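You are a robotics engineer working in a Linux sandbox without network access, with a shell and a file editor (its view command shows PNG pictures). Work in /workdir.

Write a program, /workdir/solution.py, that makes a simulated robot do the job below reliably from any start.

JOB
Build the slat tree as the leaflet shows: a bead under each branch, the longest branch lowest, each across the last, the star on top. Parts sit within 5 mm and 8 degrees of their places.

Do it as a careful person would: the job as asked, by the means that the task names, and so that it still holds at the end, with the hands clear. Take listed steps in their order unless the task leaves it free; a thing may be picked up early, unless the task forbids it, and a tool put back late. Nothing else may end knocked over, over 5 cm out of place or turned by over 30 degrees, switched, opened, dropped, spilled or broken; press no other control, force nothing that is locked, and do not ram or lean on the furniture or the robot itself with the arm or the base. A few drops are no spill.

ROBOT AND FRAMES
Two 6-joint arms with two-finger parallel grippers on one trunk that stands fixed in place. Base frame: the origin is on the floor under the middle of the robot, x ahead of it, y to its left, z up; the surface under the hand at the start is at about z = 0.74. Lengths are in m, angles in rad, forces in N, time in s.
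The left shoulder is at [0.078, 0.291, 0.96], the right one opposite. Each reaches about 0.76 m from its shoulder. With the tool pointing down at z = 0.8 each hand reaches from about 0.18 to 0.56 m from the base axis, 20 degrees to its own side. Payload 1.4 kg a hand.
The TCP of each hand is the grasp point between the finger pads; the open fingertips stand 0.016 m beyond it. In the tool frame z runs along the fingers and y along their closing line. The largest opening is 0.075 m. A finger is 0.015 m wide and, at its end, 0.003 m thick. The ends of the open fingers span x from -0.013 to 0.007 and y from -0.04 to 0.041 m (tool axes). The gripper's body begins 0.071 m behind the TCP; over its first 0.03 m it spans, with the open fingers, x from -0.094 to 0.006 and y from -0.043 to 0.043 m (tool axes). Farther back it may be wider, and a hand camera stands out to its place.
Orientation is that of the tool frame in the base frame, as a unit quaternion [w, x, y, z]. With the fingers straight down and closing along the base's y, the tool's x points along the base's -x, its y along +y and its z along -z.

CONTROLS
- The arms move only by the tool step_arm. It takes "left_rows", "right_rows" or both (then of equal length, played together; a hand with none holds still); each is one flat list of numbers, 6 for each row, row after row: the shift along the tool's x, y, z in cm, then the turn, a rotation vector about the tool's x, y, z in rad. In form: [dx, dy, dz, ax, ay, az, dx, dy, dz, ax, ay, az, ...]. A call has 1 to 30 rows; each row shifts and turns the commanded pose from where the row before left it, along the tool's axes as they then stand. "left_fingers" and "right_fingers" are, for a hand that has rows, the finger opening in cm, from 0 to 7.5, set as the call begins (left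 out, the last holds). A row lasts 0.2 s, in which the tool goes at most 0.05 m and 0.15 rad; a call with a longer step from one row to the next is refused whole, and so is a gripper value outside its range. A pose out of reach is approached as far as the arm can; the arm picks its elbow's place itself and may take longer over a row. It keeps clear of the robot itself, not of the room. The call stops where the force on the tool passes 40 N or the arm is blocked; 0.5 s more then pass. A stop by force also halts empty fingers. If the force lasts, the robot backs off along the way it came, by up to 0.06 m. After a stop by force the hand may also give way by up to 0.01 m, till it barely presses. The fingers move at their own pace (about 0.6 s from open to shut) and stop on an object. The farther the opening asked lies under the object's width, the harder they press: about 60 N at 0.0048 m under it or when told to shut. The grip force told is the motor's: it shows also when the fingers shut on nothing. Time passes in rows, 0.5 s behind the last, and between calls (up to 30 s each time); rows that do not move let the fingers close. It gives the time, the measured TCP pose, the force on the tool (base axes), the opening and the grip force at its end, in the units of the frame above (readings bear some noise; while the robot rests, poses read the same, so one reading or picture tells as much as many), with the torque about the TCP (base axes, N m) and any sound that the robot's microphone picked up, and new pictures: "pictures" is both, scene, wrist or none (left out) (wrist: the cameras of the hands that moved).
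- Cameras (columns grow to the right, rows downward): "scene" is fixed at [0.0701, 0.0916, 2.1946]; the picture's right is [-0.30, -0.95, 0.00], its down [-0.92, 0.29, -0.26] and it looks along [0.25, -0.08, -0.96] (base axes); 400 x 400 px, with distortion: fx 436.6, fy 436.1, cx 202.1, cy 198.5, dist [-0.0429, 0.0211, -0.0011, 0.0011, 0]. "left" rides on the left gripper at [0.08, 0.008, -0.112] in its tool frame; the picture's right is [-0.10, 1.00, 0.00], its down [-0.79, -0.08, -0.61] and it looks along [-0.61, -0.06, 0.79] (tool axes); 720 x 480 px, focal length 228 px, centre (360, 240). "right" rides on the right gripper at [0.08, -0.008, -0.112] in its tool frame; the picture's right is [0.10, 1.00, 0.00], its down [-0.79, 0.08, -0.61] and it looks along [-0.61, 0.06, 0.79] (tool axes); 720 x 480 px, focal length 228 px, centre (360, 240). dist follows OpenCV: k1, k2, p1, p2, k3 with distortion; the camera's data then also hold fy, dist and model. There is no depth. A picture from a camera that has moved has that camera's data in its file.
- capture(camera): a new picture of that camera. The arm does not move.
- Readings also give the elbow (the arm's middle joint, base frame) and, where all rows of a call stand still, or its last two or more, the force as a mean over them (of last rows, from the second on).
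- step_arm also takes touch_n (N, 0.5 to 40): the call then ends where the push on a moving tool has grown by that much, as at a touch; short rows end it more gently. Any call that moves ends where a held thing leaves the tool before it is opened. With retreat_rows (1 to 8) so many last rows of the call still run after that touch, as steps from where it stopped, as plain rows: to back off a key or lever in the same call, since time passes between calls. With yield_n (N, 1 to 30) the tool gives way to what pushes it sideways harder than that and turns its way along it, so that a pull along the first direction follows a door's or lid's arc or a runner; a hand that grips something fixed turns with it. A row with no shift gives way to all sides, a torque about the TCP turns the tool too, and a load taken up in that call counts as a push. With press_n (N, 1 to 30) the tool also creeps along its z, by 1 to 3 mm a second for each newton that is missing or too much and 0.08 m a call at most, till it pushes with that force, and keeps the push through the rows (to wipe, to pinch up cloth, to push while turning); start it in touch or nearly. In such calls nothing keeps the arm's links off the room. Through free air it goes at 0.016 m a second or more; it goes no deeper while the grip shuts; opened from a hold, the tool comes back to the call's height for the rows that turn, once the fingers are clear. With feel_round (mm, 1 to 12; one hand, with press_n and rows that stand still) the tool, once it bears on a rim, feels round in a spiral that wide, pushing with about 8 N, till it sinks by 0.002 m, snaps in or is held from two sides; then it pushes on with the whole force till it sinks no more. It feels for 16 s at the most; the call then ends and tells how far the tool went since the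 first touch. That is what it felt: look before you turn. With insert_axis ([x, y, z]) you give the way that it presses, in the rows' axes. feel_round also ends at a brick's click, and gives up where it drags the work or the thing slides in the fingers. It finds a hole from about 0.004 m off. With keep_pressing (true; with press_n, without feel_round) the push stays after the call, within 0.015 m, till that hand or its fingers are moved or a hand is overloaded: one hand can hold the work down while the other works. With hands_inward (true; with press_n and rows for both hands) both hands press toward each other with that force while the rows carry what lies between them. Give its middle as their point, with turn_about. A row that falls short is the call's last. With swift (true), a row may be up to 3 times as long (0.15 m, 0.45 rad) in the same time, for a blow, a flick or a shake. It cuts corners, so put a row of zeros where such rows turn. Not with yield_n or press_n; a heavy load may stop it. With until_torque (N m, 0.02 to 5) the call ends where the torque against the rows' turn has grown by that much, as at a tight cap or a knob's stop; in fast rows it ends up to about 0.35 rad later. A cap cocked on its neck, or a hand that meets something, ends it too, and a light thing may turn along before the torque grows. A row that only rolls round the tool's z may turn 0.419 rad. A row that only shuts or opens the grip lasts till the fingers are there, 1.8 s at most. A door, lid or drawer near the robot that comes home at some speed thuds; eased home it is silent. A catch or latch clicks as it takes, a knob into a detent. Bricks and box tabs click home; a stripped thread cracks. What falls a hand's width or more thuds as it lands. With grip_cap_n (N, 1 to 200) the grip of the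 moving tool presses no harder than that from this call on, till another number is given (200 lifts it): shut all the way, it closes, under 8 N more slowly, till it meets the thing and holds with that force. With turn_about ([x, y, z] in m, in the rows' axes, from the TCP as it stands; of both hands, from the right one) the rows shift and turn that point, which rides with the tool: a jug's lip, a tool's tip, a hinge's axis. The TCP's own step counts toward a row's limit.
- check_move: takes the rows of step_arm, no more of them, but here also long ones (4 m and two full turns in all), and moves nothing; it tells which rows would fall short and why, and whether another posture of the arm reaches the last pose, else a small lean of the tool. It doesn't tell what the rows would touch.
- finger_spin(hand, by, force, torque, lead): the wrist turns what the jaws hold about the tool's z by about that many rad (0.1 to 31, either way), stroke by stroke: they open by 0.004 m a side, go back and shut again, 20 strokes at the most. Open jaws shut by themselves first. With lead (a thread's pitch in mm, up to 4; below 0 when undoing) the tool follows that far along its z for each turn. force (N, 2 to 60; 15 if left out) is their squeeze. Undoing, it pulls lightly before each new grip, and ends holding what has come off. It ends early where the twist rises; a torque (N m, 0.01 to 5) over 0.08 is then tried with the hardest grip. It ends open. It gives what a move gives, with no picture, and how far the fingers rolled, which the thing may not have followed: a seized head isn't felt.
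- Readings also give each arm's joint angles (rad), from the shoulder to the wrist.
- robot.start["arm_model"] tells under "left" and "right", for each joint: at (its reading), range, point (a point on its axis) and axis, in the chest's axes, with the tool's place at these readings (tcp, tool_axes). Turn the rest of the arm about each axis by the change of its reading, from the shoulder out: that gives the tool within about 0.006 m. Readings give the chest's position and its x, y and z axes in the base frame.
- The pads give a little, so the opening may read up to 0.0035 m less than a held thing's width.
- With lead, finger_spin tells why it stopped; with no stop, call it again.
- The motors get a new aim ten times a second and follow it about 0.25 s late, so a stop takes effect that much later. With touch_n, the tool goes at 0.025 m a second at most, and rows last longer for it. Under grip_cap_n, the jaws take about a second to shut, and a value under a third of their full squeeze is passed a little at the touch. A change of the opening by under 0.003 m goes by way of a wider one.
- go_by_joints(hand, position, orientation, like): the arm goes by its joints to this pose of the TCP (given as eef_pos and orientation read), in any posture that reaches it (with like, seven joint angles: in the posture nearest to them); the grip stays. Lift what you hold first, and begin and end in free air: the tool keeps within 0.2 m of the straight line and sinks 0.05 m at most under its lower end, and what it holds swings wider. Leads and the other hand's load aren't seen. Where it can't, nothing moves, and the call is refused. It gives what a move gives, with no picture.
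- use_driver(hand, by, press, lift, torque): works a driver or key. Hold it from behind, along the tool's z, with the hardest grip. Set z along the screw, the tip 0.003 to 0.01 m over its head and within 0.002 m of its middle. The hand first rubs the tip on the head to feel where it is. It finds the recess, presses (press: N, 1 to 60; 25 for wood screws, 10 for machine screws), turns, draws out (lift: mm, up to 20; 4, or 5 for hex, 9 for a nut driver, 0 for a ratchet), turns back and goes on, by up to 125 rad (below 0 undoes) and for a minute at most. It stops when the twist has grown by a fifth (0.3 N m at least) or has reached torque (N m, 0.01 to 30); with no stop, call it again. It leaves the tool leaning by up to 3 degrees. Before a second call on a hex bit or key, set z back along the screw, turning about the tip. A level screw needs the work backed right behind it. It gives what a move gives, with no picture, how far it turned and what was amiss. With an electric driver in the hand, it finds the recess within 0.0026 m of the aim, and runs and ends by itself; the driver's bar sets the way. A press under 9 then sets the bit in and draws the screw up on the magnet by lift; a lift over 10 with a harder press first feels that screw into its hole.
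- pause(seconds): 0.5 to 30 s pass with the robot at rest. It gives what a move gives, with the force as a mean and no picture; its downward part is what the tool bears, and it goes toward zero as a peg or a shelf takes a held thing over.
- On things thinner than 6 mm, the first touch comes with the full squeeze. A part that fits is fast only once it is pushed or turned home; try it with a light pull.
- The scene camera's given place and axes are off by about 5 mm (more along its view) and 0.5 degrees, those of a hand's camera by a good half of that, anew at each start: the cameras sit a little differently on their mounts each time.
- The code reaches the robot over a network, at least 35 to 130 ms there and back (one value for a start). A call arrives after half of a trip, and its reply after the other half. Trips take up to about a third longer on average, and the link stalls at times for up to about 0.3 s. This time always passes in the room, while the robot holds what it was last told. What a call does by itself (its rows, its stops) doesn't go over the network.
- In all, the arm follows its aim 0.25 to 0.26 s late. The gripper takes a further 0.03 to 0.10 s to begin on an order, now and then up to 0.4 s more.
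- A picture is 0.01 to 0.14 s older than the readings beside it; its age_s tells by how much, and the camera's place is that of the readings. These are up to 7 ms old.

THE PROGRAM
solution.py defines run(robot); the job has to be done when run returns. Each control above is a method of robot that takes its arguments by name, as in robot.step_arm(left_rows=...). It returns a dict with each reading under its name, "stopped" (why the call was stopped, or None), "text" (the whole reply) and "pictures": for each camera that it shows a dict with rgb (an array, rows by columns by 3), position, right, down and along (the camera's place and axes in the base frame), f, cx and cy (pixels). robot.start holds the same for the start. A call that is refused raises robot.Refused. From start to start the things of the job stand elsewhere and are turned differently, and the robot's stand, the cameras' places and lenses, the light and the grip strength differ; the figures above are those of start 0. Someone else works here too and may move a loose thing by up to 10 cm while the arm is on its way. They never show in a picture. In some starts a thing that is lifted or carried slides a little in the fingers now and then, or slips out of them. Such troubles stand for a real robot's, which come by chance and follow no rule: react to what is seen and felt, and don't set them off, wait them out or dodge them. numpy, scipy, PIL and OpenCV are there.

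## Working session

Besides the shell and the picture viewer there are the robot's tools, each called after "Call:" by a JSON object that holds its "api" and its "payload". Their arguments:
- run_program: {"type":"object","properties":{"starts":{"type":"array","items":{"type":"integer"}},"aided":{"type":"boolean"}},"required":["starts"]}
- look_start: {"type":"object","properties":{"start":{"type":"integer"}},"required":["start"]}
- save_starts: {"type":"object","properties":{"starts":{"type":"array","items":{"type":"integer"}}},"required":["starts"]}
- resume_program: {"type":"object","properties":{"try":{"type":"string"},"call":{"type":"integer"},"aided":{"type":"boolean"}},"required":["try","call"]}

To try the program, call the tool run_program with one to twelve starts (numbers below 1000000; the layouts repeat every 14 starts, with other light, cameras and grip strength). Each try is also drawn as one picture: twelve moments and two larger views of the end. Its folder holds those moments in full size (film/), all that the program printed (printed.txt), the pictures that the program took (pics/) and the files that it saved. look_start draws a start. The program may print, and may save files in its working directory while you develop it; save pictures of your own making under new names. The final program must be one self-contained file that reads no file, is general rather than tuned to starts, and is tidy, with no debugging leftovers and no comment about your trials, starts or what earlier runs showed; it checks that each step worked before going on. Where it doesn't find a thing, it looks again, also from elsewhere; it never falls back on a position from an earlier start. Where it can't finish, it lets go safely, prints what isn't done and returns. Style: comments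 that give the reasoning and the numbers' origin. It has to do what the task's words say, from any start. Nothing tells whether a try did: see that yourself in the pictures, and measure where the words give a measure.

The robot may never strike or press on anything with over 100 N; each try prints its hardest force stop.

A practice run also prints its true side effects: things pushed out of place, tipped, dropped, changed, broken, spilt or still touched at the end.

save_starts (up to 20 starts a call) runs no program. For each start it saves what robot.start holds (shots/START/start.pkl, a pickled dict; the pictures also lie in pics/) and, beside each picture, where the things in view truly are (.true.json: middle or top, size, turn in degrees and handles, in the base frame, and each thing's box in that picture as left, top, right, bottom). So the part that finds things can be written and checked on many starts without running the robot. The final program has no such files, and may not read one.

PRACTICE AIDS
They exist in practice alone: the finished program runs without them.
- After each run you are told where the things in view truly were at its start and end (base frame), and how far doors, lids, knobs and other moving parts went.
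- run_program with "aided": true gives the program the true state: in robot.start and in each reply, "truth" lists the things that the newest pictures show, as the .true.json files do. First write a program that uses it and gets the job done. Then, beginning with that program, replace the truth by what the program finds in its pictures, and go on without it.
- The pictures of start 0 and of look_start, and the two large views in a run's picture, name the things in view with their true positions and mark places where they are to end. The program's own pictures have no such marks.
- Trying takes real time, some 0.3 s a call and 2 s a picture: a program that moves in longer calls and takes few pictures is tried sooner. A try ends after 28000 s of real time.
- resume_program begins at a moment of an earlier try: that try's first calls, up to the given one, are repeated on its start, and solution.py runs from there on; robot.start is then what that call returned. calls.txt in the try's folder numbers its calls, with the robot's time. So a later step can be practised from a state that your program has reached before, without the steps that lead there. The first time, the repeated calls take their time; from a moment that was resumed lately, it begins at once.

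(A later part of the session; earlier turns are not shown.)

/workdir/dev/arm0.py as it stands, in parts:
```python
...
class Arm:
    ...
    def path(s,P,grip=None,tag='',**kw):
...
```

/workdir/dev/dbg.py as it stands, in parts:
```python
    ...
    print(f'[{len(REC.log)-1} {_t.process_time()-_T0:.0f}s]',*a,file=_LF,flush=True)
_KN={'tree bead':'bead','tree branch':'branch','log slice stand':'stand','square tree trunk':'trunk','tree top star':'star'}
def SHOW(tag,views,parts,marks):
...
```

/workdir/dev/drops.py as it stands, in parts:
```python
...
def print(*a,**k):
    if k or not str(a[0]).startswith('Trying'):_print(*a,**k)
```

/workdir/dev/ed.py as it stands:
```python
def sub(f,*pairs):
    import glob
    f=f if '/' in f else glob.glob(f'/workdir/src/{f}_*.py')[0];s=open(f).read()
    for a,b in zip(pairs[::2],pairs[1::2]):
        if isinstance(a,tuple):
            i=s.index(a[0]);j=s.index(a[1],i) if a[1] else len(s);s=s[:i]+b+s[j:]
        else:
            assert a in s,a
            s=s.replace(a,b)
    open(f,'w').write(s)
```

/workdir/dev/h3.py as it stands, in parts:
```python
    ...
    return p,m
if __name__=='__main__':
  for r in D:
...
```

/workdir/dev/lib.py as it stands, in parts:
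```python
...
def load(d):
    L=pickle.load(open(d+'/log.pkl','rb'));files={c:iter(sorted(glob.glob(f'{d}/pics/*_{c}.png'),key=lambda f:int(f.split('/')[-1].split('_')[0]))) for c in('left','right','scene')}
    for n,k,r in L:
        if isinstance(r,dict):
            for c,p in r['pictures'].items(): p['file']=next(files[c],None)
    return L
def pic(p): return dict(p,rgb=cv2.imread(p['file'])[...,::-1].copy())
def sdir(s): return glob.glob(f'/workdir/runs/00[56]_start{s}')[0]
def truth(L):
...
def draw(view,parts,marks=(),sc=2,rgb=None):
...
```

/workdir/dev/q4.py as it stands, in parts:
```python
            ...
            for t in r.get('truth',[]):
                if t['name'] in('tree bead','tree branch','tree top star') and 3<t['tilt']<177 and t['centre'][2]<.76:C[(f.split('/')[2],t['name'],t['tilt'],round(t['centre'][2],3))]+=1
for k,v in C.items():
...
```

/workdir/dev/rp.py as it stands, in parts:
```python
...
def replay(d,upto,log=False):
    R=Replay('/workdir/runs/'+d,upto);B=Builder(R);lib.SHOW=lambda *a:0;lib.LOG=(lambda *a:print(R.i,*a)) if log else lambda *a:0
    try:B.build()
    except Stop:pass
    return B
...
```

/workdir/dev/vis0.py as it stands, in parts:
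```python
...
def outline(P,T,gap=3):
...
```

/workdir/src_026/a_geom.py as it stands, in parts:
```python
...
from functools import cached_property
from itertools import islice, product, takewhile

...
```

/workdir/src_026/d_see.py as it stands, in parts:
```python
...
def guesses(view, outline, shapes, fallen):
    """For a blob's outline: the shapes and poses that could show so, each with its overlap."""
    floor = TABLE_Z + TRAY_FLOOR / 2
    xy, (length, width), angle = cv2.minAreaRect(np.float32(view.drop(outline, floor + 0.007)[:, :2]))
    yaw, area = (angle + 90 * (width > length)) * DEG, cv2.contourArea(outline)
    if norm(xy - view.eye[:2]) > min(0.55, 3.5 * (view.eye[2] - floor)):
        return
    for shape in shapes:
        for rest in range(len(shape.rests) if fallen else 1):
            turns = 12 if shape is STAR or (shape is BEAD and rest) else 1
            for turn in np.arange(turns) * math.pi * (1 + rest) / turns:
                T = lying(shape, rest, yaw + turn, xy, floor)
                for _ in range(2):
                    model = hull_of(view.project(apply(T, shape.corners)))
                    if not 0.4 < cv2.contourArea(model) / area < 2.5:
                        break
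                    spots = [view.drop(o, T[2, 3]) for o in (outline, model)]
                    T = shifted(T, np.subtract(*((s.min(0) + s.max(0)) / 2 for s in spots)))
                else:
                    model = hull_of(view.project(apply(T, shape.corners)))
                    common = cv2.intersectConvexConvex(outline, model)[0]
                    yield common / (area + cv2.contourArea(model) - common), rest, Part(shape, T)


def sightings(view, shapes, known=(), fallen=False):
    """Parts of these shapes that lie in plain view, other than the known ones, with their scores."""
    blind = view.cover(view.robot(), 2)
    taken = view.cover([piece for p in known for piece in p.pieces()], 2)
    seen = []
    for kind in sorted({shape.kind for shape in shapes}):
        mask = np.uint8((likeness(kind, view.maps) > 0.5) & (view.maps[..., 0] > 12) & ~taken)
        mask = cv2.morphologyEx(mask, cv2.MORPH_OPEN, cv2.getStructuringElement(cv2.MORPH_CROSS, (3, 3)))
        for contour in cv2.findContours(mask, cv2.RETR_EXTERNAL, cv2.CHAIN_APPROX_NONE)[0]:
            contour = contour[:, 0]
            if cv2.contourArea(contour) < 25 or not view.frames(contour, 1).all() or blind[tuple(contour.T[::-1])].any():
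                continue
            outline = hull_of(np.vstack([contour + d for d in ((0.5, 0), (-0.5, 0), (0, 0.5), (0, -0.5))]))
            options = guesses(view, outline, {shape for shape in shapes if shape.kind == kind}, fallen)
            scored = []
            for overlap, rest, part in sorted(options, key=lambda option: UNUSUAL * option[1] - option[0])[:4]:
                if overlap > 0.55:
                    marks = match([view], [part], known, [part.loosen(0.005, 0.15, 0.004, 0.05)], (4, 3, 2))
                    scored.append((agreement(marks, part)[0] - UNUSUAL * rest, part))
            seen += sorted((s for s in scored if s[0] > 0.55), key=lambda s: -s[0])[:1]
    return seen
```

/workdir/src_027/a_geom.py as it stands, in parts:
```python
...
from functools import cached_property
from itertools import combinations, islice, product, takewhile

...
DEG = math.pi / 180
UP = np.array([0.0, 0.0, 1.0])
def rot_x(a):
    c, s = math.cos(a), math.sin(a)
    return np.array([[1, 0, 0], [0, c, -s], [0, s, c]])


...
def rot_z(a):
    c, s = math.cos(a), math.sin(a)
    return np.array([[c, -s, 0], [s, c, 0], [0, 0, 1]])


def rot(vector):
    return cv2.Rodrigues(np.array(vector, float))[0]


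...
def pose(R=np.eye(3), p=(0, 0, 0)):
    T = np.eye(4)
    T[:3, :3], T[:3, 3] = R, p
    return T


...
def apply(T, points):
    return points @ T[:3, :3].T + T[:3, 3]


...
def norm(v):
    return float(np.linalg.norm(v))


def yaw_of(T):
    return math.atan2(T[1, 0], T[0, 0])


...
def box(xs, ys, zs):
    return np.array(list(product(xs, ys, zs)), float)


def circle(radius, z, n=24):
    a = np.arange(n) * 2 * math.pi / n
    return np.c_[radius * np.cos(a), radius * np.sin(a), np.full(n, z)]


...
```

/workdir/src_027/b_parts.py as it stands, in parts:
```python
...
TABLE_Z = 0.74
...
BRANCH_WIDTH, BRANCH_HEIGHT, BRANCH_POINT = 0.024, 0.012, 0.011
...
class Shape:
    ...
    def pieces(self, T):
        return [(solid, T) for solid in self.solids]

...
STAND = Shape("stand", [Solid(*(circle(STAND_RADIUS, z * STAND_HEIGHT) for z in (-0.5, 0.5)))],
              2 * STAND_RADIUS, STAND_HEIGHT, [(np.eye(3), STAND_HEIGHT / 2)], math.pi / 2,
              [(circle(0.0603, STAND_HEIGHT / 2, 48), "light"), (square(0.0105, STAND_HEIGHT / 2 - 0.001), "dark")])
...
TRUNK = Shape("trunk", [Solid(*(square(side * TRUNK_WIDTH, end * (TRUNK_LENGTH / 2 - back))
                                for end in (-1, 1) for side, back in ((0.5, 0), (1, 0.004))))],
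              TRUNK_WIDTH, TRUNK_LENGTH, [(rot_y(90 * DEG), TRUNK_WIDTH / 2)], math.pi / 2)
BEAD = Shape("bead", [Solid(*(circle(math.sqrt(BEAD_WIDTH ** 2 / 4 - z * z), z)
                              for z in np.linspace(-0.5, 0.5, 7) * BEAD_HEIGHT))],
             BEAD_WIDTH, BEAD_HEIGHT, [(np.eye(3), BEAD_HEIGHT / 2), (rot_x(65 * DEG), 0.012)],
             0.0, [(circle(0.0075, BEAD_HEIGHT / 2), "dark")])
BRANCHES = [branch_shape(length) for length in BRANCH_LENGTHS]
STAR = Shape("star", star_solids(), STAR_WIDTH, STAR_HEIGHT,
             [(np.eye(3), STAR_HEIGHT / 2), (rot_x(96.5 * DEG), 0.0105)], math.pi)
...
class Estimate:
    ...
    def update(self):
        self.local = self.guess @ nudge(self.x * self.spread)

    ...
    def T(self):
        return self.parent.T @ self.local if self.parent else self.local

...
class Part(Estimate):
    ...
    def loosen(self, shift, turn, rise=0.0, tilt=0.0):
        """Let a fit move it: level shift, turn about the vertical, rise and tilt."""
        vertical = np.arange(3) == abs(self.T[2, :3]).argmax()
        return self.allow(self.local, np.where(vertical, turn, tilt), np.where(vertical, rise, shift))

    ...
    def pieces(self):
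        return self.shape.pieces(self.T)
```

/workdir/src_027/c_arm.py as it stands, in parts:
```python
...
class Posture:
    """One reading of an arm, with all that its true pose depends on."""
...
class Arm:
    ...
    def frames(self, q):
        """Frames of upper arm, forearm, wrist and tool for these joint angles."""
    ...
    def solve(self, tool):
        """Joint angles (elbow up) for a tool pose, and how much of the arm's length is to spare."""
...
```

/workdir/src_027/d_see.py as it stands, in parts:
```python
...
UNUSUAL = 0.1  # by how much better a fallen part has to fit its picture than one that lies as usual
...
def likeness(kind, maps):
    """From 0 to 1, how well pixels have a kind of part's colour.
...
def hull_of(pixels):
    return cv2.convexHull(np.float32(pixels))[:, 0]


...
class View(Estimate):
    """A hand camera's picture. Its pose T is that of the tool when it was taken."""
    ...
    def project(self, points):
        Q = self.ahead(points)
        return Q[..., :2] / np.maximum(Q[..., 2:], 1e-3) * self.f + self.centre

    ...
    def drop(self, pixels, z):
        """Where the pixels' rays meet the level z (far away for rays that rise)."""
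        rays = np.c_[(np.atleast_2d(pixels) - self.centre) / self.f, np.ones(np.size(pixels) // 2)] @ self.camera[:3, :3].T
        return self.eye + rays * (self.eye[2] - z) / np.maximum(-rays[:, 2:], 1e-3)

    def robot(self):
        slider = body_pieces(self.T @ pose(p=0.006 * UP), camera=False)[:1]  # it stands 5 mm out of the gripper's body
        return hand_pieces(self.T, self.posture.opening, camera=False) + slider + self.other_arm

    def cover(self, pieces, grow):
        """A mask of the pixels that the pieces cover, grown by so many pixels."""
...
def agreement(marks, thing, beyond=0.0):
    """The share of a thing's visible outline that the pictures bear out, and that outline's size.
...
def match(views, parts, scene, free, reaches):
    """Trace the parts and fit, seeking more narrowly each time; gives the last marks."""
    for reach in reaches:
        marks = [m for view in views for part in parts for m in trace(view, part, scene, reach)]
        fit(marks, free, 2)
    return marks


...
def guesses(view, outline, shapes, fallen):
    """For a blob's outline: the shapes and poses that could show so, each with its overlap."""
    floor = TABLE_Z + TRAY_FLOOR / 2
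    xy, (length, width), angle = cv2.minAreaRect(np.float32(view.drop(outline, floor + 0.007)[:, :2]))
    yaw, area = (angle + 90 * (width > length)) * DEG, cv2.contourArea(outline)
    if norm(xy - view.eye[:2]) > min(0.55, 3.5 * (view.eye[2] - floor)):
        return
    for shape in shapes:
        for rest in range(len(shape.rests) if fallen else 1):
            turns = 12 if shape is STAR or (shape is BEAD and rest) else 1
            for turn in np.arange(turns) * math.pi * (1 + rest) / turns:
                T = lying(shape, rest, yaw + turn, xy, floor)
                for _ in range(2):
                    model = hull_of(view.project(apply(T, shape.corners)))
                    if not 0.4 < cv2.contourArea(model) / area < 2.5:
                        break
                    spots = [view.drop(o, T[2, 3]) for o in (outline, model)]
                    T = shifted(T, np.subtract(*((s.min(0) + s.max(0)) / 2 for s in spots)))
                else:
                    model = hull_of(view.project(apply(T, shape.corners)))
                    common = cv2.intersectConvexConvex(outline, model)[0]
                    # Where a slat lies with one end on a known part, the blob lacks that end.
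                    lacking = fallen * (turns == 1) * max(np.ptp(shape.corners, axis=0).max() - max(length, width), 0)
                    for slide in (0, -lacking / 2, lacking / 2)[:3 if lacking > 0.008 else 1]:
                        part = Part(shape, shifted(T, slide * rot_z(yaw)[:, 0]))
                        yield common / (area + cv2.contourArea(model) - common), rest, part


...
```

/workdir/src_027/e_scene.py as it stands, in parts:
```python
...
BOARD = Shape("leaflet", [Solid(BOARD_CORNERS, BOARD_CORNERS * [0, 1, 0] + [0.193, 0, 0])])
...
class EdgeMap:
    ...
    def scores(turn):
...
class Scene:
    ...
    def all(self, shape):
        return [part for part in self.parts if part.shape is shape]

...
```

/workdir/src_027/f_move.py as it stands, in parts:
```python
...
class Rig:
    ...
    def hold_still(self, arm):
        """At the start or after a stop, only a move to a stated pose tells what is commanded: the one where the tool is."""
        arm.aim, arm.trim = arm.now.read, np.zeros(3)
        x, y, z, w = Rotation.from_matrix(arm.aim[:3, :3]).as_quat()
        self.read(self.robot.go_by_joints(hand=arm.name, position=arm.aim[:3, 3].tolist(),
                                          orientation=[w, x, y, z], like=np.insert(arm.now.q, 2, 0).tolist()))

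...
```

View /workdir/v1.png

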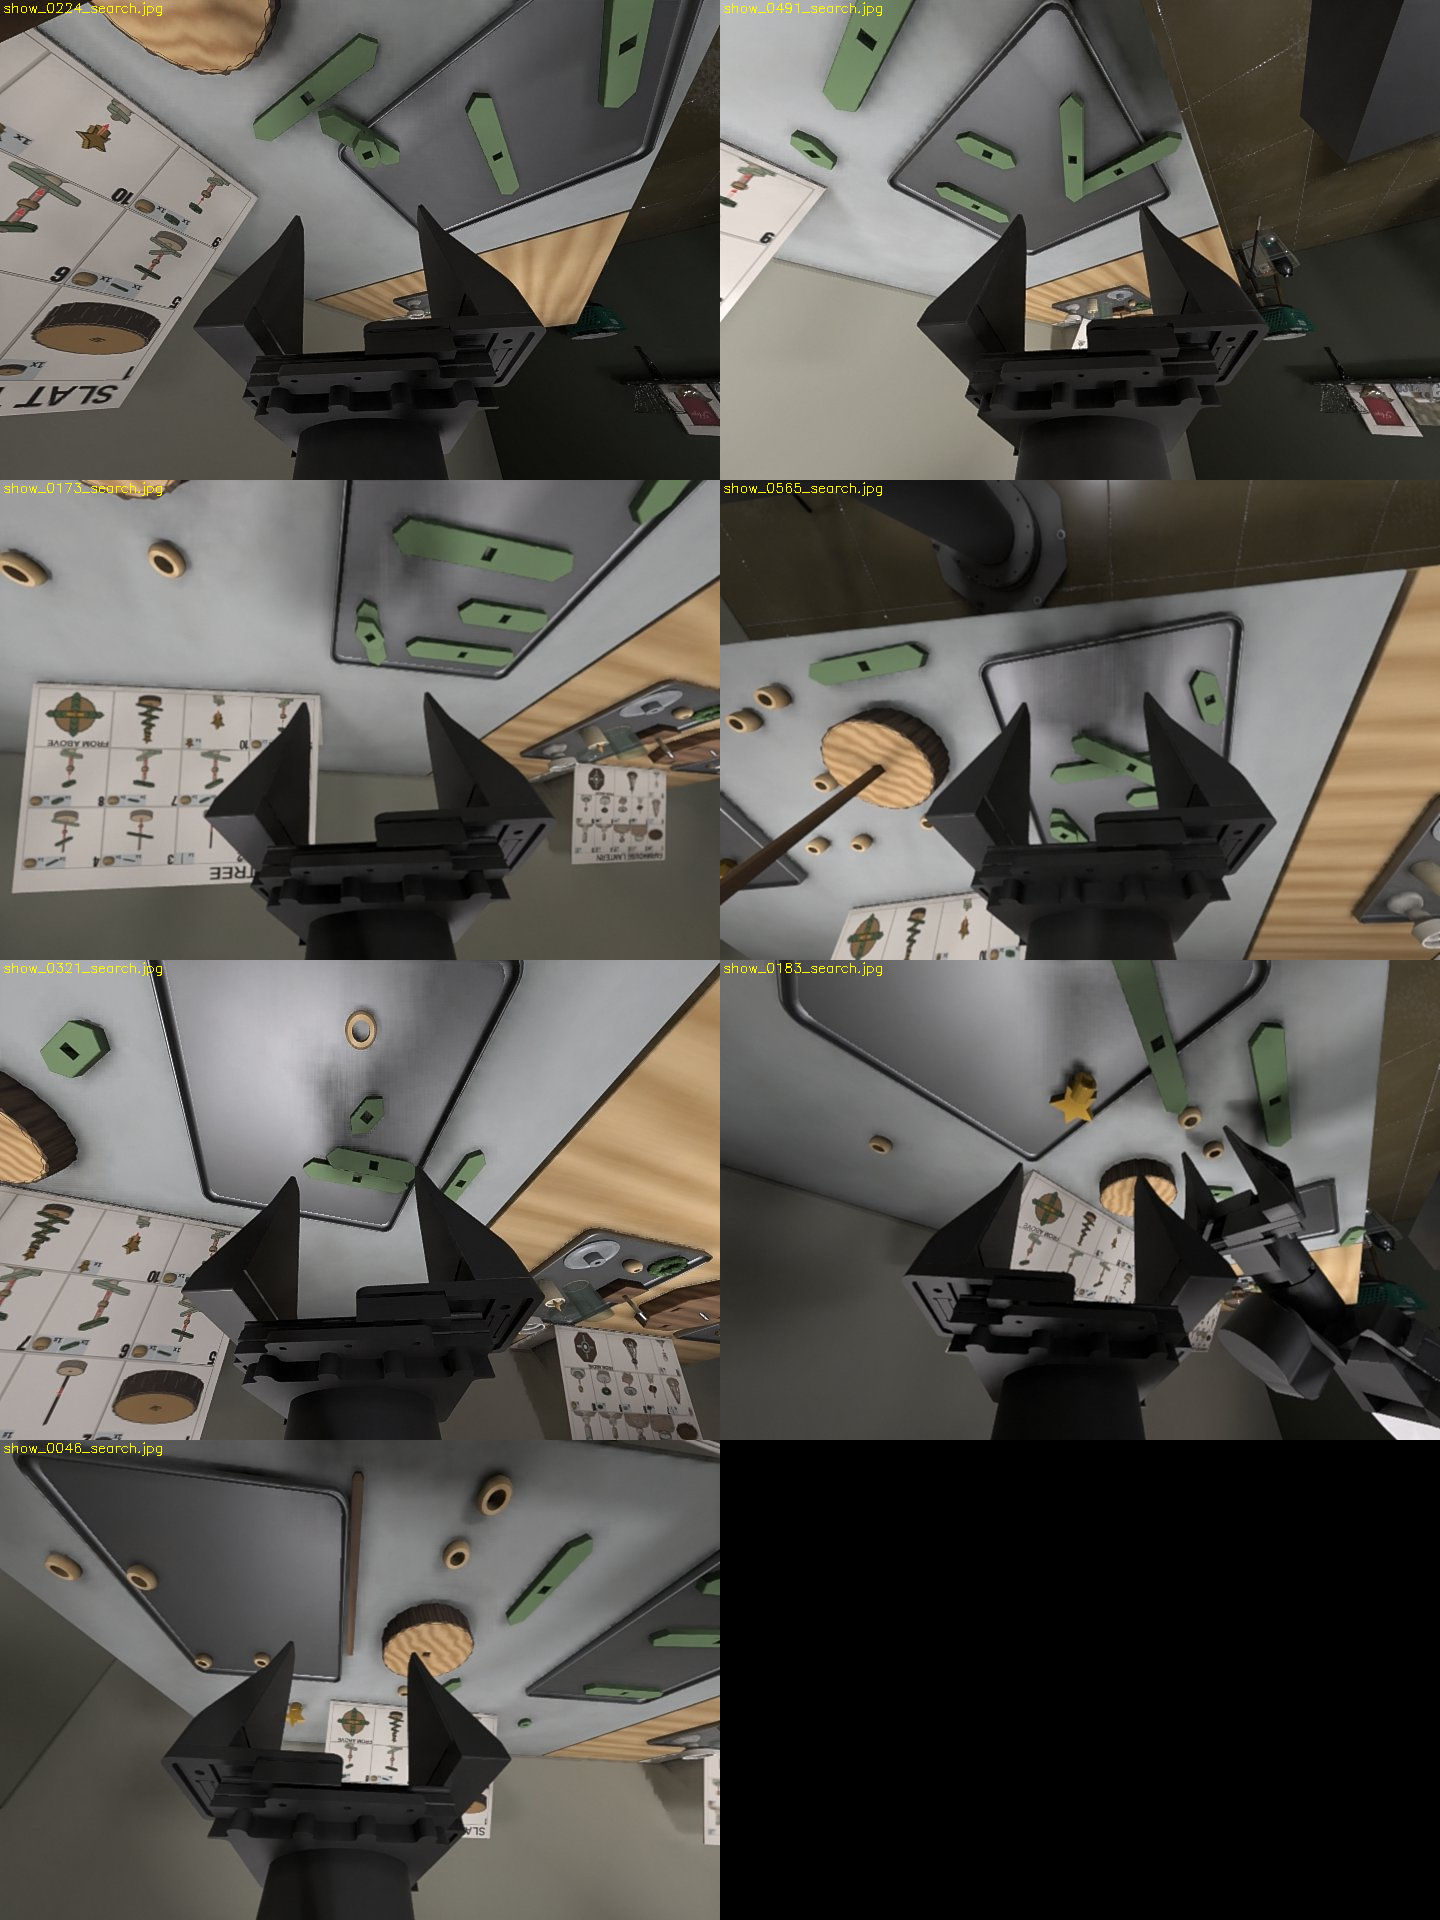

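```bash
cd /workdir; sed -n 1,250p src/c_arm.py
```

```text
# ---------------------------------------------------------------- the arms

JOINTS = [0, 1, 3, 4, 5, 6]  # of the seven readings, the third belongs to no real joint
# Link sizes, as arm_model gives them: the two shoulder axes lie 0.02 m apart, then come
# upper arm, forearm, the wrist's link and the TCP's place from the wrist's last two axes.
SHOULDER, UPPER_ARM, FOREARM, WRIST = 0.02, 0.264, np.array([0.245, 0, 0.06]), 0.074
TCP_OFFSET = np.array([0.044, 0, 0.1663])
STRAIGHT = math.atan2(FOREARM[2], FOREARM[0])  # the elbow's reading at full stretch
SHUT, OPEN = 0.0, 0.075
BACKLASH = 0.0023  # rad either way in the first joint's gear, which no weight takes up
LINK_MASSES = (1.2, 1.0, 0.45, 0.4, 0.6)  # rough, in kg: the calibration scales their effect
LINK_SOLIDS = (Solid(box((-0.035, 0.035), (-0.045, 0.045), (0, 0.30))),
               Solid(box((-0.03, 0.28), (-0.04, 0.04), (0.025, 0.095))),
               Solid(box((-0.03, 0.105), (-0.035, 0.035), (-0.03, 0.10))))
# Gripper body (the task's figures), wrist motor, and the camera with its rod, in tool axes.
HAND_SOLIDS = [Solid(box((-0.094, 0.006), (-0.05, 0.05), (-0.101, -0.071))),
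               Solid(box((-0.09, -0.014), (-0.03, 0.03), (-0.17, -0.10)))]
CAMERA_SOLIDS = [Solid(box((-0.012, 0.012), (-0.02, 0.02), (-0.022, 0)) @ rot_y(38 * DEG) + [0.08, 0, -0.112]),
                 Solid(box((-0.014, 0.08), (-0.012, 0.012), (-0.135, -0.118)))]
# A fingertip's outline as its camera sees it; y counts outward from the pad.
FINGER_LINE = np.array([[5.5, 19.6, -40], [5.5, 7.7, -11.6], [5.5, 2.8, 15.7],
                        [5.5, 0.45, 15.7], [-9.0, 0.45, 15.7], [-39.0, 0.45, -30]]) / 1000
FINGER_SOLIDS = {side: [Solid(*(box((back, 0.0055), (0, side * thick), [z]) for back, thick, z in pair))
                        for pair in (((-0.009, 0.003, 0.0157), (-0.027, 0.008, -0.012)),
                                     ((-0.027, 0.008, -0.012), (-0.052, 0.024, -0.05)),
                                     ((-0.052, 0.024, -0.05), (-0.094, 0.036, -0.074)))]
                 for side in (-1, 1)}
# The robot's own chest: the shelf that bears both arms, and the scene camera's mast on it.
CHEST = Shape("chest", [Solid(box((-0.1, 0.164), (-0.43, 0.43), (0.8, 0.86)), box((-0.1, 0.154), (-0.43, 0.43), [0.79])),
                        Solid(box((-0.1, 0.06), (-0.07, 0.07), (0.86, 1.5)))])

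# What lies between the motors' readings and the true pose, as (usual value, spread): the
# joints' zeros; their give under gravity (per N m), play under gravity and give under
# friction; the tilt of the arm's foot and the TCP's error in the middle of its workspace;
# the camera's seat. The spreads cover the task's "some millimetres and 2 to 6 degrees";
# the survey fits all of it anew.
ERRORS = {"zero": (np.zeros(6), np.array([0.4, 0.8, 0.8, 3, 2.5, 2.5]) * DEG),
          "sag": (np.array([0, 0.04, 0.06, 0.22, 0.03, 0]) * DEG, np.array([0, 0.03, 0.07, 0.12, 0.1, 0]) * DEG),
          "play": (np.array([0, 0, 0, 0.1, 0.13, 0]) * DEG, np.array([0, 0, 0, 0.08, 0.07, 0]) * DEG),
          "drag": (np.array([0, -0.13, -0.12, -0.09, -0.15, -0.08]), np.full(6, 0.05)),
          "foot": (np.array([0, -0.9 * DEG, 0, 0, 0, 0]), np.r_[0.4 * DEG, 0.5 * DEG, 0, 0.002, 0.002, 0.001]),
          "camera": (np.zeros(6), np.repeat([0.25 * DEG, 0.003], 3))}
ERROR_MEAN, ERROR_SPREAD = (np.array([pair[i] for pair in ERRORS.values()]) for i in (0, 1))


def finger_pieces(tool, opening):
    return [(solid, shifted(tool, tool[:3, 1] * side * opening / 2))
            for side, solids in FINGER_SOLIDS.items() for solid in solids]


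def body_pieces(tool, camera=True):
    return [(solid, tool) for solid in HAND_SOLIDS + CAMERA_SOLIDS * camera]


def hand_pieces(tool, opening, camera=True):
    return finger_pieces(tool, opening) + body_pieces(tool, camera)


HAND_DOTS = np.vstack([apply(T, np.vstack([s.corners, s.dots[::4]])) for s, T in hand_pieces(np.eye(4), 0.06)])


class Mishap(Exception):
    """A step did not work; it is taken up anew after a fresh look."""


class Posture:
    """One reading of an arm, with all that its true pose depends on."""

    def __init__(self, arm, reply, before=None):
        w, x, y, z = reply[arm.name + "_orientation"]
        self.read = pose(Rotation.from_quat([x, y, z, w]).as_matrix(), reply[arm.name + "_eef_pos"])
        self.q = arm.solve(self.read)[0]
        if before:
            self.q[0] = np.clip(before.q[0], self.q[0] - BACKLASH, self.q[0] + BACKLASH)
        self.opening = reply[arm.name + "_gripper_width"]
        self.force = np.array(reply[arm.name + "_contact_force"])
        self.lag = np.zeros(6)


class Arm:
    def __init__(self, name, start):
        self.name, self.side = name, 1 if name == "left" else -1
        model = start["arm_model"][name]
        self.limits = np.array(model["range"])[JOINTS]
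        self.foot = np.array(start["chest position"]) + np.array(model["point"][0]) * [1, 1, 0]
        self.now = Posture(self, start)
        self.aim = self.now.read  # rows count from the commanded pose
        self.heading = np.zeros(6)  # from -1 to 1, the way that each joint last went
        self.trim = np.zeros(3)  # by how much the tool has to be aimed beyond its goal hereabouts
        picture = start["pictures"][name]
        axes = Rotation.from_matrix(np.array([picture[k] for k in ("right", "down", "along")]).T)
        self.given_mount = inv(self.now.read) @ pose(axes.as_matrix(), picture["position"])
        self.middle = pose(hand_axes(0, 0), [0.35, 0.3 * self.side, 0.9])
        self.x = np.zeros(ERROR_MEAN.size)
        self.white = None
        self.held, self.taken = None, None  # a part, and the grip with which it was taken
        self.tries, self.drift = 0, np.zeros(3)  # to mount that part, and the level miss of the last one
        self.failed = []  # tool poses at which a step went wrong
        self.update()

    def update(self):
        self.errors = dict(zip(ERRORS, ERROR_MEAN + ERROR_SPREAD * self.x.reshape(-1, 6)))
        self.tilt = pose(rot(self.errors["foot"][:3]), self.foot) @ pose(p=-self.foot)
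        self.mount = self.given_mount @ nudge(self.errors["camera"])
        # Degrees at the wrist would be centimetres at the TCP, which is off by millimetres
        # only: so the readings hold a shift that makes up for them.
        q = self.solve(self.middle)[0]
        self.shift = self.errors["foot"][3:] + (self.middle - self.bent_frames(q)[-1])[:3, 3]
        levers = self.bent_levers(q, 0)
        self.shift_levers = np.eye(3, ERROR_MEAN.size, 27) - levers[3:] - np.cross(levers[:3].T, self.middle[:3, 3]).T

    def frames(self, q):
        """Frames of upper arm, forearm, wrist and tool for these joint angles."""
        R = rot_z(-self.side * q[0])
        upper = pose(R @ rot_y(q[1]), self.foot + SHOULDER * R[:, 0])
        fore = upper @ pose(rot_y(q[2] - math.pi / 2), UPPER_ARM * UP)
        wrist = fore @ pose(rot_y(q[3]), FOREARM)
        R = rot_z(self.side * (q[4] - math.pi / 2)) @ rot_x(-self.side * q[5]) @ rot_y(math.pi / 2)
        return upper, fore, wrist, wrist @ pose(R, R @ TCP_OFFSET + [WRIST, 0, 0])

    def solve(self, tool):
        """Joint angles (elbow up) for a tool pose, and how much of the arm's length is to spare."""
        R = tool[:3, :3]
        x, y, z = tool[:3, 3] - R @ TCP_OFFSET - self.foot
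        bearing = math.atan2(y, x)
        R = rot_z(-bearing) @ R
        pitch = math.pi / 2 + math.atan2(-R[0, 2], -R[2, 2])
        swing = math.asin(max(-1, min(1, R[1, 2])))
        R = (rot_y(pitch) @ rot_z(swing)).T @ R
        out, up = math.hypot(x, y) - SHOULDER - WRIST * math.cos(pitch), z + WRIST * math.sin(pitch)
        a, b, span = UPPER_ARM, norm(FOREARM), math.hypot(out, up)
        raised = math.atan2(up, out) + math.acos(min(1, (a * a + span * span - b * b) / (2 * a * span)))
        fore = (math.atan2(up - a * math.sin(raised), out - a * math.cos(raised))
                - math.atan2(FOREARM[2], FOREARM[0]))
        q = np.array([-self.side * bearing, math.pi / 2 - raised, raised - fore, pitch + fore,
                      math.pi / 2 + self.side * swing, -self.side * math.atan2(R[2, 1], R[1, 1])])
        return q, a + b - span

    def gravity(self, q):
        """The torque of the arm's weight about each joint."""
        upper, fore, wrist, tool = self.frames(q)
        joints = [upper[:3, 3], fore[:3, 3], wrist[:3, 3], apply(tool, -TCP_OFFSET)]
        centres = np.array([(a + b) / 2 for a, b in zip(joints, joints[1:])]
                           + [joints[3] + d * tool[:3, 2] for d in (0.016, 0.076)])
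        torque = np.zeros(6)
        for j, axis in enumerate([upper[:3, 1]] * 3 + [self.side * wrist[:3, 2]]):
            lever = np.dot(LINK_MASSES[j:], centres[j:] - joints[j])
            torque[j + 1] = 9.8 * (lever[0] * axis[1] - lever[1] * axis[0])
        return torque

    def slack(self, q):
        """True joint angles less the motors', at rest."""
        torque = self.gravity(q)
        return self.errors["zero"] + self.errors["sag"] * torque + self.errors["play"] * np.tanh(torque / 0.1)

    def bent_frames(self, q, lag=0):
        return [self.tilt @ T for T in self.frames(q + self.slack(q) + self.errors["drag"] * lag)]

    def outward(self, q):
        """The direction from the shoulder to the wrist."""
        return rot_z(-self.side * q[0]) @ rot_y(q[1] + (q[2] - STRAIGHT) / 2)[:, 2]

    def true_frames(self, q, lag=0):
        """Where the links truly are at these motor angles.

        The joints bring the shift about in one linear step. Toward full stretch, where the
        elbow turns far for it, that step falls short by shift^2 / (4 * length to spare).
        """
        out, spare = self.outward(q), (UPPER_ARM + norm(FOREARM)) * (1 - math.cos((q[2] - STRAIGHT) / 2))
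        shift = self.shift - out * (self.shift @ out) ** 2 / (4 * spare + 0.004)
        return [shifted(T, shift) for T in self.bent_frames(q, lag)]

    def true_tool(self, posture):
        return self.true_frames(posture.q, posture.lag)[-1]

    def bent_levers(self, q, lag):
        upper, fore, wrist, tool = self.bent_frames(q)
        knuckle, torque = apply(tool, -TCP_OFFSET), self.gravity(q)
        axes = np.array([-self.side * UP, upper[:3, 1], fore[:3, 1], wrist[:3, 1],
                         self.side * wrist[:3, 2], -self.side * tool[:3, 2]])
        points = [self.foot, upper[:3, 3], fore[:3, 3], wrist[:3, 3], knuckle, knuckle]
        blocks = [np.c_[axes, np.cross(points, axes)].T * k for k in (1, torque, np.tanh(torque / 0.1), lag)]
        return np.hstack(blocks + [twists(pose(p=self.foot))[:, :3], np.zeros((6, 9))])

    def levers(self, posture):
        """How each of the errors moves the tool."""
        levers = self.bent_levers(posture.q, posture.lag)
        levers[3:] += self.shift_levers
        return levers * ERROR_SPREAD.ravel()

    @property
    def tool(self):
        return self.true_tool(self.now)

    def holds(self):
        """Whether the fingers are still held apart by what they took."""
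        return bool(self.held) and self.taken.width / 2 < self.now.opening < self.taken.width + 0.004

    def widest(self):
        """The fingers' opening for a look: the wider, the less they hide."""
        return self.now.opening if self.held else OPEN

    def mishap(self, tool, what):
        self.failed.append(tool)
        return Mishap(f"the {self.name} hand {what}")

    def motors_for(self, tool):
        """Motor angles that truly bring the tool there, and the leeway left to the arm's limits.

        Leeway is in rad; 1 mm of length to spare, or of distance from the arm itself, counts as 0.01 rad.
        """
        true, spare = self.solve(inv(self.tilt) @ tool)
        leeway = min(10 * spare, self.joint_room(true) + 0.03)  # the hard stops lie 0.03 rad beyond the ranges
        out = self.outward(true)
        along = self.shift @ out
        spare += along
        leeway = min(leeway, 10 * (spare - 1.05 * abs(along)))  # beyond that, a farther aim brings the hand back
        if leeway < 0:
            return true, leeway
        short = (spare + 0.001 - math.sqrt((spare + 0.001) ** 2 - along ** 2)) / 2  # as in true_frames
        q = self.solve(inv(self.tilt) @ shifted(tool, short * out - self.shift))[0]
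        q = q - self.slack(q)
        return q, min(leeway, self.joint_room(q), max(0, 10 * self.body_room(q)) if tool[0, 3] < 0.33 else 1)

    def joint_room(self, q):
        return min((q - self.limits[:, 0]).min(), (self.limits[:, 1] - q).min())

    def body_room(self, q):
        """How much nearer the hand may come to the chest or its own arm; going by its readings, the robot halts there."""
        upper, fore, _, tool = self.frames(q)
        hand = apply(tool, HAND_DOTS)
        spine = np.vstack([np.linspace(self.foot - 0.08 * UP, self.foot, 3), np.linspace(upper[:3, 3], fore[:3, 3], 9)])
        # It keeps about 7 mm from the shelf and 55 mm from the axes of the arm's foot and upper arm.
        return min(CHEST.solids[0].clearance(hand) - 0.007, cdist(hand, spine).min() - 0.055)

    def links(self, tool):
        """The solids of the arm behind the hand, with the tool at this pose."""
        return list(zip(LINK_SOLIDS, self.true_frames(self.motors_for(tool)[0])))

    def pieces(self, q=None, load=True):
        """The arm's solids and those of what it holds, at these motor angles or as it stands."""
        *links, tool = self.true_frames(self.now.q if q is None else q)
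        held = self.held.shape.pieces(tool @ self.held.local) if load and self.held else []
        return list(zip(LINK_SOLIDS, links)) + hand_pieces(tool, self.now.opening) + held
```

```bash
cd /workdir/dev; cat > p1.py <<'EOF'
from lib import *
import lib,re
KN={'tree bead':BEAD,'log slice stand':STAND,'square tree trunk':TRUNK,'tree top star':STAR}
def calib(d):
    f=f'/workdir/dev/cal_{d}.pkl'
    if not os.path.exists(f):
        import rp;B=rp.replay(d,25);pickle.dump(dict(x=[a.x for a in B.arms],w=[a.white for a in B.arms],trays=B.scene.trays,area=B.scene.area,boards=[p.T for p in B.scene.fixtures if p.shape is BOARD]),open(f,'wb'))
    return pickle.load(open(f,'rb'))
def cases(d,nviews=2):
    L=load('/workdir/runs/'+d);c=calib(d);arms=[Arm(n,L[0][2]) for n in('left','right')]
    for a,x,w in zip(arms,c['x'],c['w']):a.x=x;a.white=w;a.update()
    want={};left=0
    for l in open(f'/workdir/runs/{d}/log.txt'):
        m=re.match(r'\[(\d+) \S+ (FAULT drop (.*?) (rim|part|free)|search)',l)
        if m and m[3]:drop=int(m[1]);name=m[3];left=nviews
        elif m and left:want[int(m[1])]=(drop,name);left-=1
    state={};before={}
    for i,(n,k,r) in enumerate(L):
        if not isinstance(r,dict):continue
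        for a in arms:
            if n=='go_by_joints' and k['hand']==a.name:w,x,y,z=k['orientation'];a.aim=pose(Rotation.from_quat([x,y,z,w]).as_matrix(),k['position'])
            for row in np.reshape(k.get(a.name+'_rows',[]),(-1,6)):a.aim=a.aim@pose(rot(row[3:]),row[:3]/100)
            a.now=Posture(a,r,a.now);a.now.lag=a.solve(a.aim)[0]-a.now.q
        for t in r.get('truth',[]):
            if t['name']=='tree branch':state[min(BRANCHES,key=lambda b:abs(b.length-max(t['size'])))]=t
        before[i]=dict(state)
        if i in want:
            a=[a for a in arms if a.name in r['pictures']][0]
            yield i,want[i][1],View(a,pic(r['pictures'][a.name]),arms[a is arms[0]]),before[want[i][0]],dict(state),c
if __name__=='__main__':
    L=load('/workdir/runs/027_start0');print(L[237][2]['truth'][:6])
    for s in sys.argv[1:]:calib('027_start'+s)
EOF
python3 p1.py 0 1 3 & python3 p1.py 5 9 13 >/dev/null; wait
```

```text
[{'name': 'log slice stand', 'centre': [0.518, 0.029, 0.758], 'size': [0.124, 0.124, 0.036], 'yaw': -176.0, 'tilt': 0, 'foot_top_z': [0.74, 0.776]}, {'name': 'square tree trunk', 'centre': [0.518, 0.029, 0.866], 'size': [0.01, 0.01, 0.237], 'yaw': -85.0, 'tilt': 0, 'foot_top_z': [0.748, 0.985]}, {'name': 'tree bead', 'centre': [0.292, -0.122, 0.748], 'size': [0.027, 0.027, 0.016], 'yaw': 94.0, 'tilt': 0, 'foot_top_z': [0.74, 0.756]}, {'name': 'tree branch', 'centre': [0.377, 0.33, 0.75], 'size': [0.18, 0.024, 0.012], 'yaw': -86.0, 'tilt': 0, 'foot_top_z': [0.744, 0.756]}, {'name': 'tree bead', 'centre': [0.309, 0.04, 0.748], 'size': [0.027, 0.027, 0.016], 'yaw': 173.0, 'tilt': 0, 'foot_top_z': [0.74, 0.756]}, {'name': 'tree branch', 'centre': [0.519, 0.144, 0.746], 'size': [0.158, 0.024, 0.012], 'yaw': 177.0, 'tilt': 0, 'foot_top_z': [0.74, 0.752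]}]
```

```bash
cd /workdir; cat > dev/e13.py <<'EOF'
from ed import sub
sub('a','from itertools import combinations, islice,','from itertools import islice,')
sub('d',('                    # Where a slat lies with one end',None),'''                    yield common / (area + cv2.contourArea(model) - common), rest, Part(shape, T)


def blobs(view, mask):
    """The outlines of a mask's patches, as far as they are wholly in view."""
    blind = view.cover(view.robot(), 2)
    mask = cv2.morphologyEx(np.uint8(mask), cv2.MORPH_OPEN, cv2.getStructuringElement(cv2.MORPH_CROSS, (3, 3)))
    for contour in cv2.findContours(mask, cv2.RETR_EXTERNAL, cv2.CHAIN_APPROX_NONE)[0]:
        pixels = contour[:, 0]
        if view.frames(pixels, 1).all() and not blind[tuple(pixels.T[::-1])].any():
            yield hull_of(np.vstack([pixels + d for d in ((0.5, 0), (-0.5, 0), (0, 0.5), (0, -0.5))]))


def holes(view, green):
    """The pixels of dark spots amid green."""
    light, wide = view.maps[..., 0], np.ones((17, 17))  # px: wider than a hole from 0.15 m on
    amid = cv2.erode(cv2.morphologyEx(np.uint8(green), cv2.MORPH_CLOSE, wide), np.ones((3, 3)))
    dark = light < 0.6 * cv2.morphologyEx(light, cv2.MORPH_CLOSE, wide)
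    return [outline.mean(0) for outline in blobs(view, dark & amid)]


def piled_guesses(view, hole, shapes, green, unknown):
    """As guesses, for a branch that lies on another and so makes no blob of its own: by turning it about its hole."""
    for shape in shapes:
        top = box(np.arange(0.008 - shape.length / 2, shape.length / 2 - 0.006, 0.004), (-0.007, 0, 0.007), [BRANCH_HEIGHT / 2])
        middle = view.drop(hole, TABLE_Z + 2 * BRANCH_HEIGHT)[0] - BRANCH_HEIGHT / 2 * UP
        poses = [pose(rot_z(turn * DEG), middle) for turn in range(0, 180, 3)]
        pixels = np.float32([view.project(apply(T, top)) for T in poses])
        on_green, on_unknown = (cv2.remap(np.float32(mask), pixels, None, cv2.INTER_LINEAR).mean(1) for mask in (green, unknown))
        best = (on_green + on_unknown).argmax()
        if on_unknown[best] > 0.05 and norm(middle - view.eye) < 0.5:
            yield on_green[best], 0, Part(shape, poses[best])


def sightings(view, shapes, known=(), fallen=False):
    """Parts of these shapes that lie in plain view, other than the known ones, with their scores."""
    seen = []
    for kind in sorted({shape.kind for shape in shapes}):
        sought = [shape for shape in dict.fromkeys(shapes) if shape.kind == kind]
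        alike = [piece for p in known if (p.shape.kind == "branch") == (kind == "branch") for piece in p.pieces()]
        coloured = (likeness(kind, view.maps) > 0.5) & (view.maps[..., 0] > 12)
        unknown = coloured & ~view.cover(alike, 2)
        spots = [guesses(view, outline, sought, fallen) for outline in blobs(view, unknown) if cv2.contourArea(outline) > 35]
        if fallen and kind == "branch":
            spots += [piled_guesses(view, hole, sought, coloured, unknown) for hole in holes(view, coloured)]
        for options in spots:
            scored = []
            for overlap, rest, part in sorted(options, key=lambda option: UNUSUAL * option[1] - option[0])[:4]:
                if overlap > 0.55:
                    marks = match([view], [part], known, [part.loosen(0.005, 0.15, 0.004, 0.05)], (4, 3, 2))
                    scored.append((agreement(marks, part)[0] - UNUSUAL * rest, part))
            seen += sorted((s for s in scored if s[0] > 0.55), key=lambda s: -s[0])[:1]
    return seen


''')
EOF
cd dev; python3 e13.py; cat > p2.py <<'EOF'
from p1 import *
def mk(sh,t):return Part(sh,pose(rot_z(t['yaw']*DEG)@rot_x(90*DEG*(60<t['tilt']<120)),t['centre']))
ims=[]
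for s in sys.argv[1:]:
  for i,name,v,b,a,c in cases('027_start'+s):
    sh=[x for x in BRANCHES if x.name==name]
    if not sh:continue
    sh=sh[0];known=[mk(k,t) for k,t in b.items() if k is not sh];t=a[sh];t0=time.time()
    seen=sorted(sightings(v,[sh],known,True),key=lambda x:-x[0])
    o=[f"{sc:.2f} d{norm(p.xy-t['centre'][:2])*1e3:.0f} y{(yaw_of(p.T)/DEG-t['yaw']+90)%180-90:.0f}" for sc,p in seen]
    print(s,i,name[:3],'z',t['centre'][2],'tilt',t['tilt'],o,f'{time.time()-t0:.1f}s')
    if not seen or norm(seen[0][1].xy-t['centre'][:2])>.012:
        im=draw(v,known+[p for _,p in seen],sc=2)[::-1,::-1].copy()
        for h in holes(v,(likeness('branch',v.maps)>.5)&(v.maps[...,0]>12)):cv2.circle(im,tuple(np.int32((h+.5)*2)),2,(0,255,255),-1)
        o=np.int32(np.clip(v.project(np.array(t['centre']))*2-170,0,[1100,620]));im=im[o[1]:o[1]+340,o[0]:o[0]+340].copy();cv2.putText(im,f'{s} {i} {name}',(5,20),0,.6,(0,255,255),2);ims.append(im)
while len(ims)%4:ims.append(0*ims[0])
cv2.imwrite('/workdir/v1.png',np.vstack([np.hstack(ims[k:k+4]) for k in range(0,len(ims),4)]))
EOF
python3 p2.py 0 1 3 5 9
```

```text
0 89 114 z 0.746 tilt 180 ['0.93 d2 y-0', '0.92 d3 y-0'] 0.0s
0 111 114 z 0.76 tilt 170 ['0.92 d1 y1', '0.61 d2 y2'] 0.0s
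0 141 70  z 0.753 tilt 44 ['0.73 d2 y3'] 0.0s
0 150 70  z 0.753 tilt 44 ['0.71 d4 y-4', '0.70 d4 y1'] 0.0s
0 189 70  z 0.75 tilt 0 ['0.88 d2 y-0', '0.78 d3 y0'] 0.0s
0 224 48  z 0.77 tilt 10 ['0.56 d10 y-44'] 0.0s
0 228 48  z 0.77 tilt 10 ['0.59 d13 y-34'] 0.0s
0 549 92  z 0.757 tilt 9 ['0.88 d3 y1'] 0.0s
0 554 92  z 0.757 tilt 9 ['0.93 d5 y2', '0.86 d1 y2'] 0.1s
0 576 92  z 0.746 tilt 0 ['0.91 d0 y-0', '0.90 d5 y-0'] 0.0s
1 162 92  z 0.75 tilt 180 ['0.93 d4 y1', '0.83 d1 y1'] 0.0s
1 188 92  z 0.75 tilt 0 ['0.94 d3 y1', '0.87 d3 y0'] 0.0s
1 315 158 z 0.76 tilt 11 ['0.86 d1 y-1'] 0.0s
1 342 158 z 0.769 tilt 21 ['0.78 d5 y1'] 0.1s
1 430 48  z 0.758 tilt 20 ['0.86 d1 y2', '0.81 d7 y3'] 0.0s
1 457 48  z 0.75 tilt 0 ['0.89 d2 y-0', '0.72 d2 y-0', '0.56 d370 y56'] 0.0s
1 491 136 z 0.758 tilt 12 ['0.93 d1 y0', '0.91 d3 y0'] 0.0s
1 494 136 z 0.758 tilt 12 ['0.80 d2 y2', '0.73 d5 y0'] 0.0s
3 155 48  z 0.76 tilt 0 ['0.88 d2 y-2', '0.87 d8 y-2'] 0.0s
3 173 48  z 0.762 tilt 0 ['0.72 d4 y2'] 0.0s
3 178 48  z 0.762 tilt 0 [] 0.0s
3 565 158 z 0.762 tilt 0 ['0.80 d1 y0'] 0.0s
3 569 158 z 0.762 tilt 0 ['0.73 d4 y-0'] 0.0s
3 985 114 z 0.75 tilt 180 ['0.78 d5 y1'] 0.0s
3 989 114 z 0.75 tilt 180 [] 0.0s
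3 1015 114 z 0.755 tilt 166 ['0.71 d2 y-1'] 0.0s
3 1018 114 z 0.755 tilt 166 ['0.86 d6 y-1', '0.85 d6 y-0'] 0.0s
3 1059 136 z 0.746 tilt 180 ['0.95 d1 y0', '0.83 d4 y-0'] 0.0s
3 1085 136 z 0.006 tilt 180 [] 0.0s
3 1087 136 z 0.006 tilt 180 [] 0.0s
5 154 92  z 0.75 tilt 180 ['0.94 d3 y-0', '0.80 d3 y-1'] 0.0s
5 175 92  z 0.757 tilt 170 ['0.90 d3 y-0', '0.89 d2 y-0'] 0.0s
5 298 180 z 0.757 tilt 5 ['0.91 d8 y-0', '0.90 d1 y-0'] 0.0s
5 318 180 z 0.759 tilt 7 ['0.92 d1 y-0', '0.87 d10 y-0'] 0.0s
5 355 136 z 0.76 tilt 0 ['0.96 d0 y-0', '0.93 d4 y-1'] 0.1s
5 378 136 z 0.758 tilt 12 ['0.89 d5 y1', '0.88 d1 y1'] 0.0s
5 409 136 z 0.758 tilt 12 ['0.69 d728 y69'] 0.1s
5 429 114 z 0.774 tilt 0 ['0.89 d10 y0'] 0.0s
5 447 114 z 0.757 tilt 7 ['0.93 d3 y0', '0.89 d1 y0'] 0.0s
5 482 48  z 0.75 tilt 0 ['0.91 d1 y2', '0.82 d4 y2'] 0.0s
5 507 48  z 0.746 tilt 180 ['0.88 d1 y-4', '0.79 d5 y-0'] 0.0s
5 514 48  z 0.746 tilt 180 ['0.96 d2 y0', '0.88 d12 y1', '0.56 d36 y52'] 0.0s
9 100 158 z 0.755 tilt 7 ['0.95 d5 y-0', '0.93 d2 y-1'] 0.0s
9 126 158 z 0.758 tilt 6 ['0.97 d2 y0', '0.95 d3 y0'] 0.0s
9 274 114 z 0.75 tilt 0 ['0.91 d1 y0', '0.85 d1 y0'] 0.0s
9 296 114 z 0.756 tilt 90 ['0.83 d3 y-0'] 0.1s
9 311 114 z 0.756 tilt 34 ['0.77 d8 y1', '0.61 d3 y-0'] 0.1s
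```

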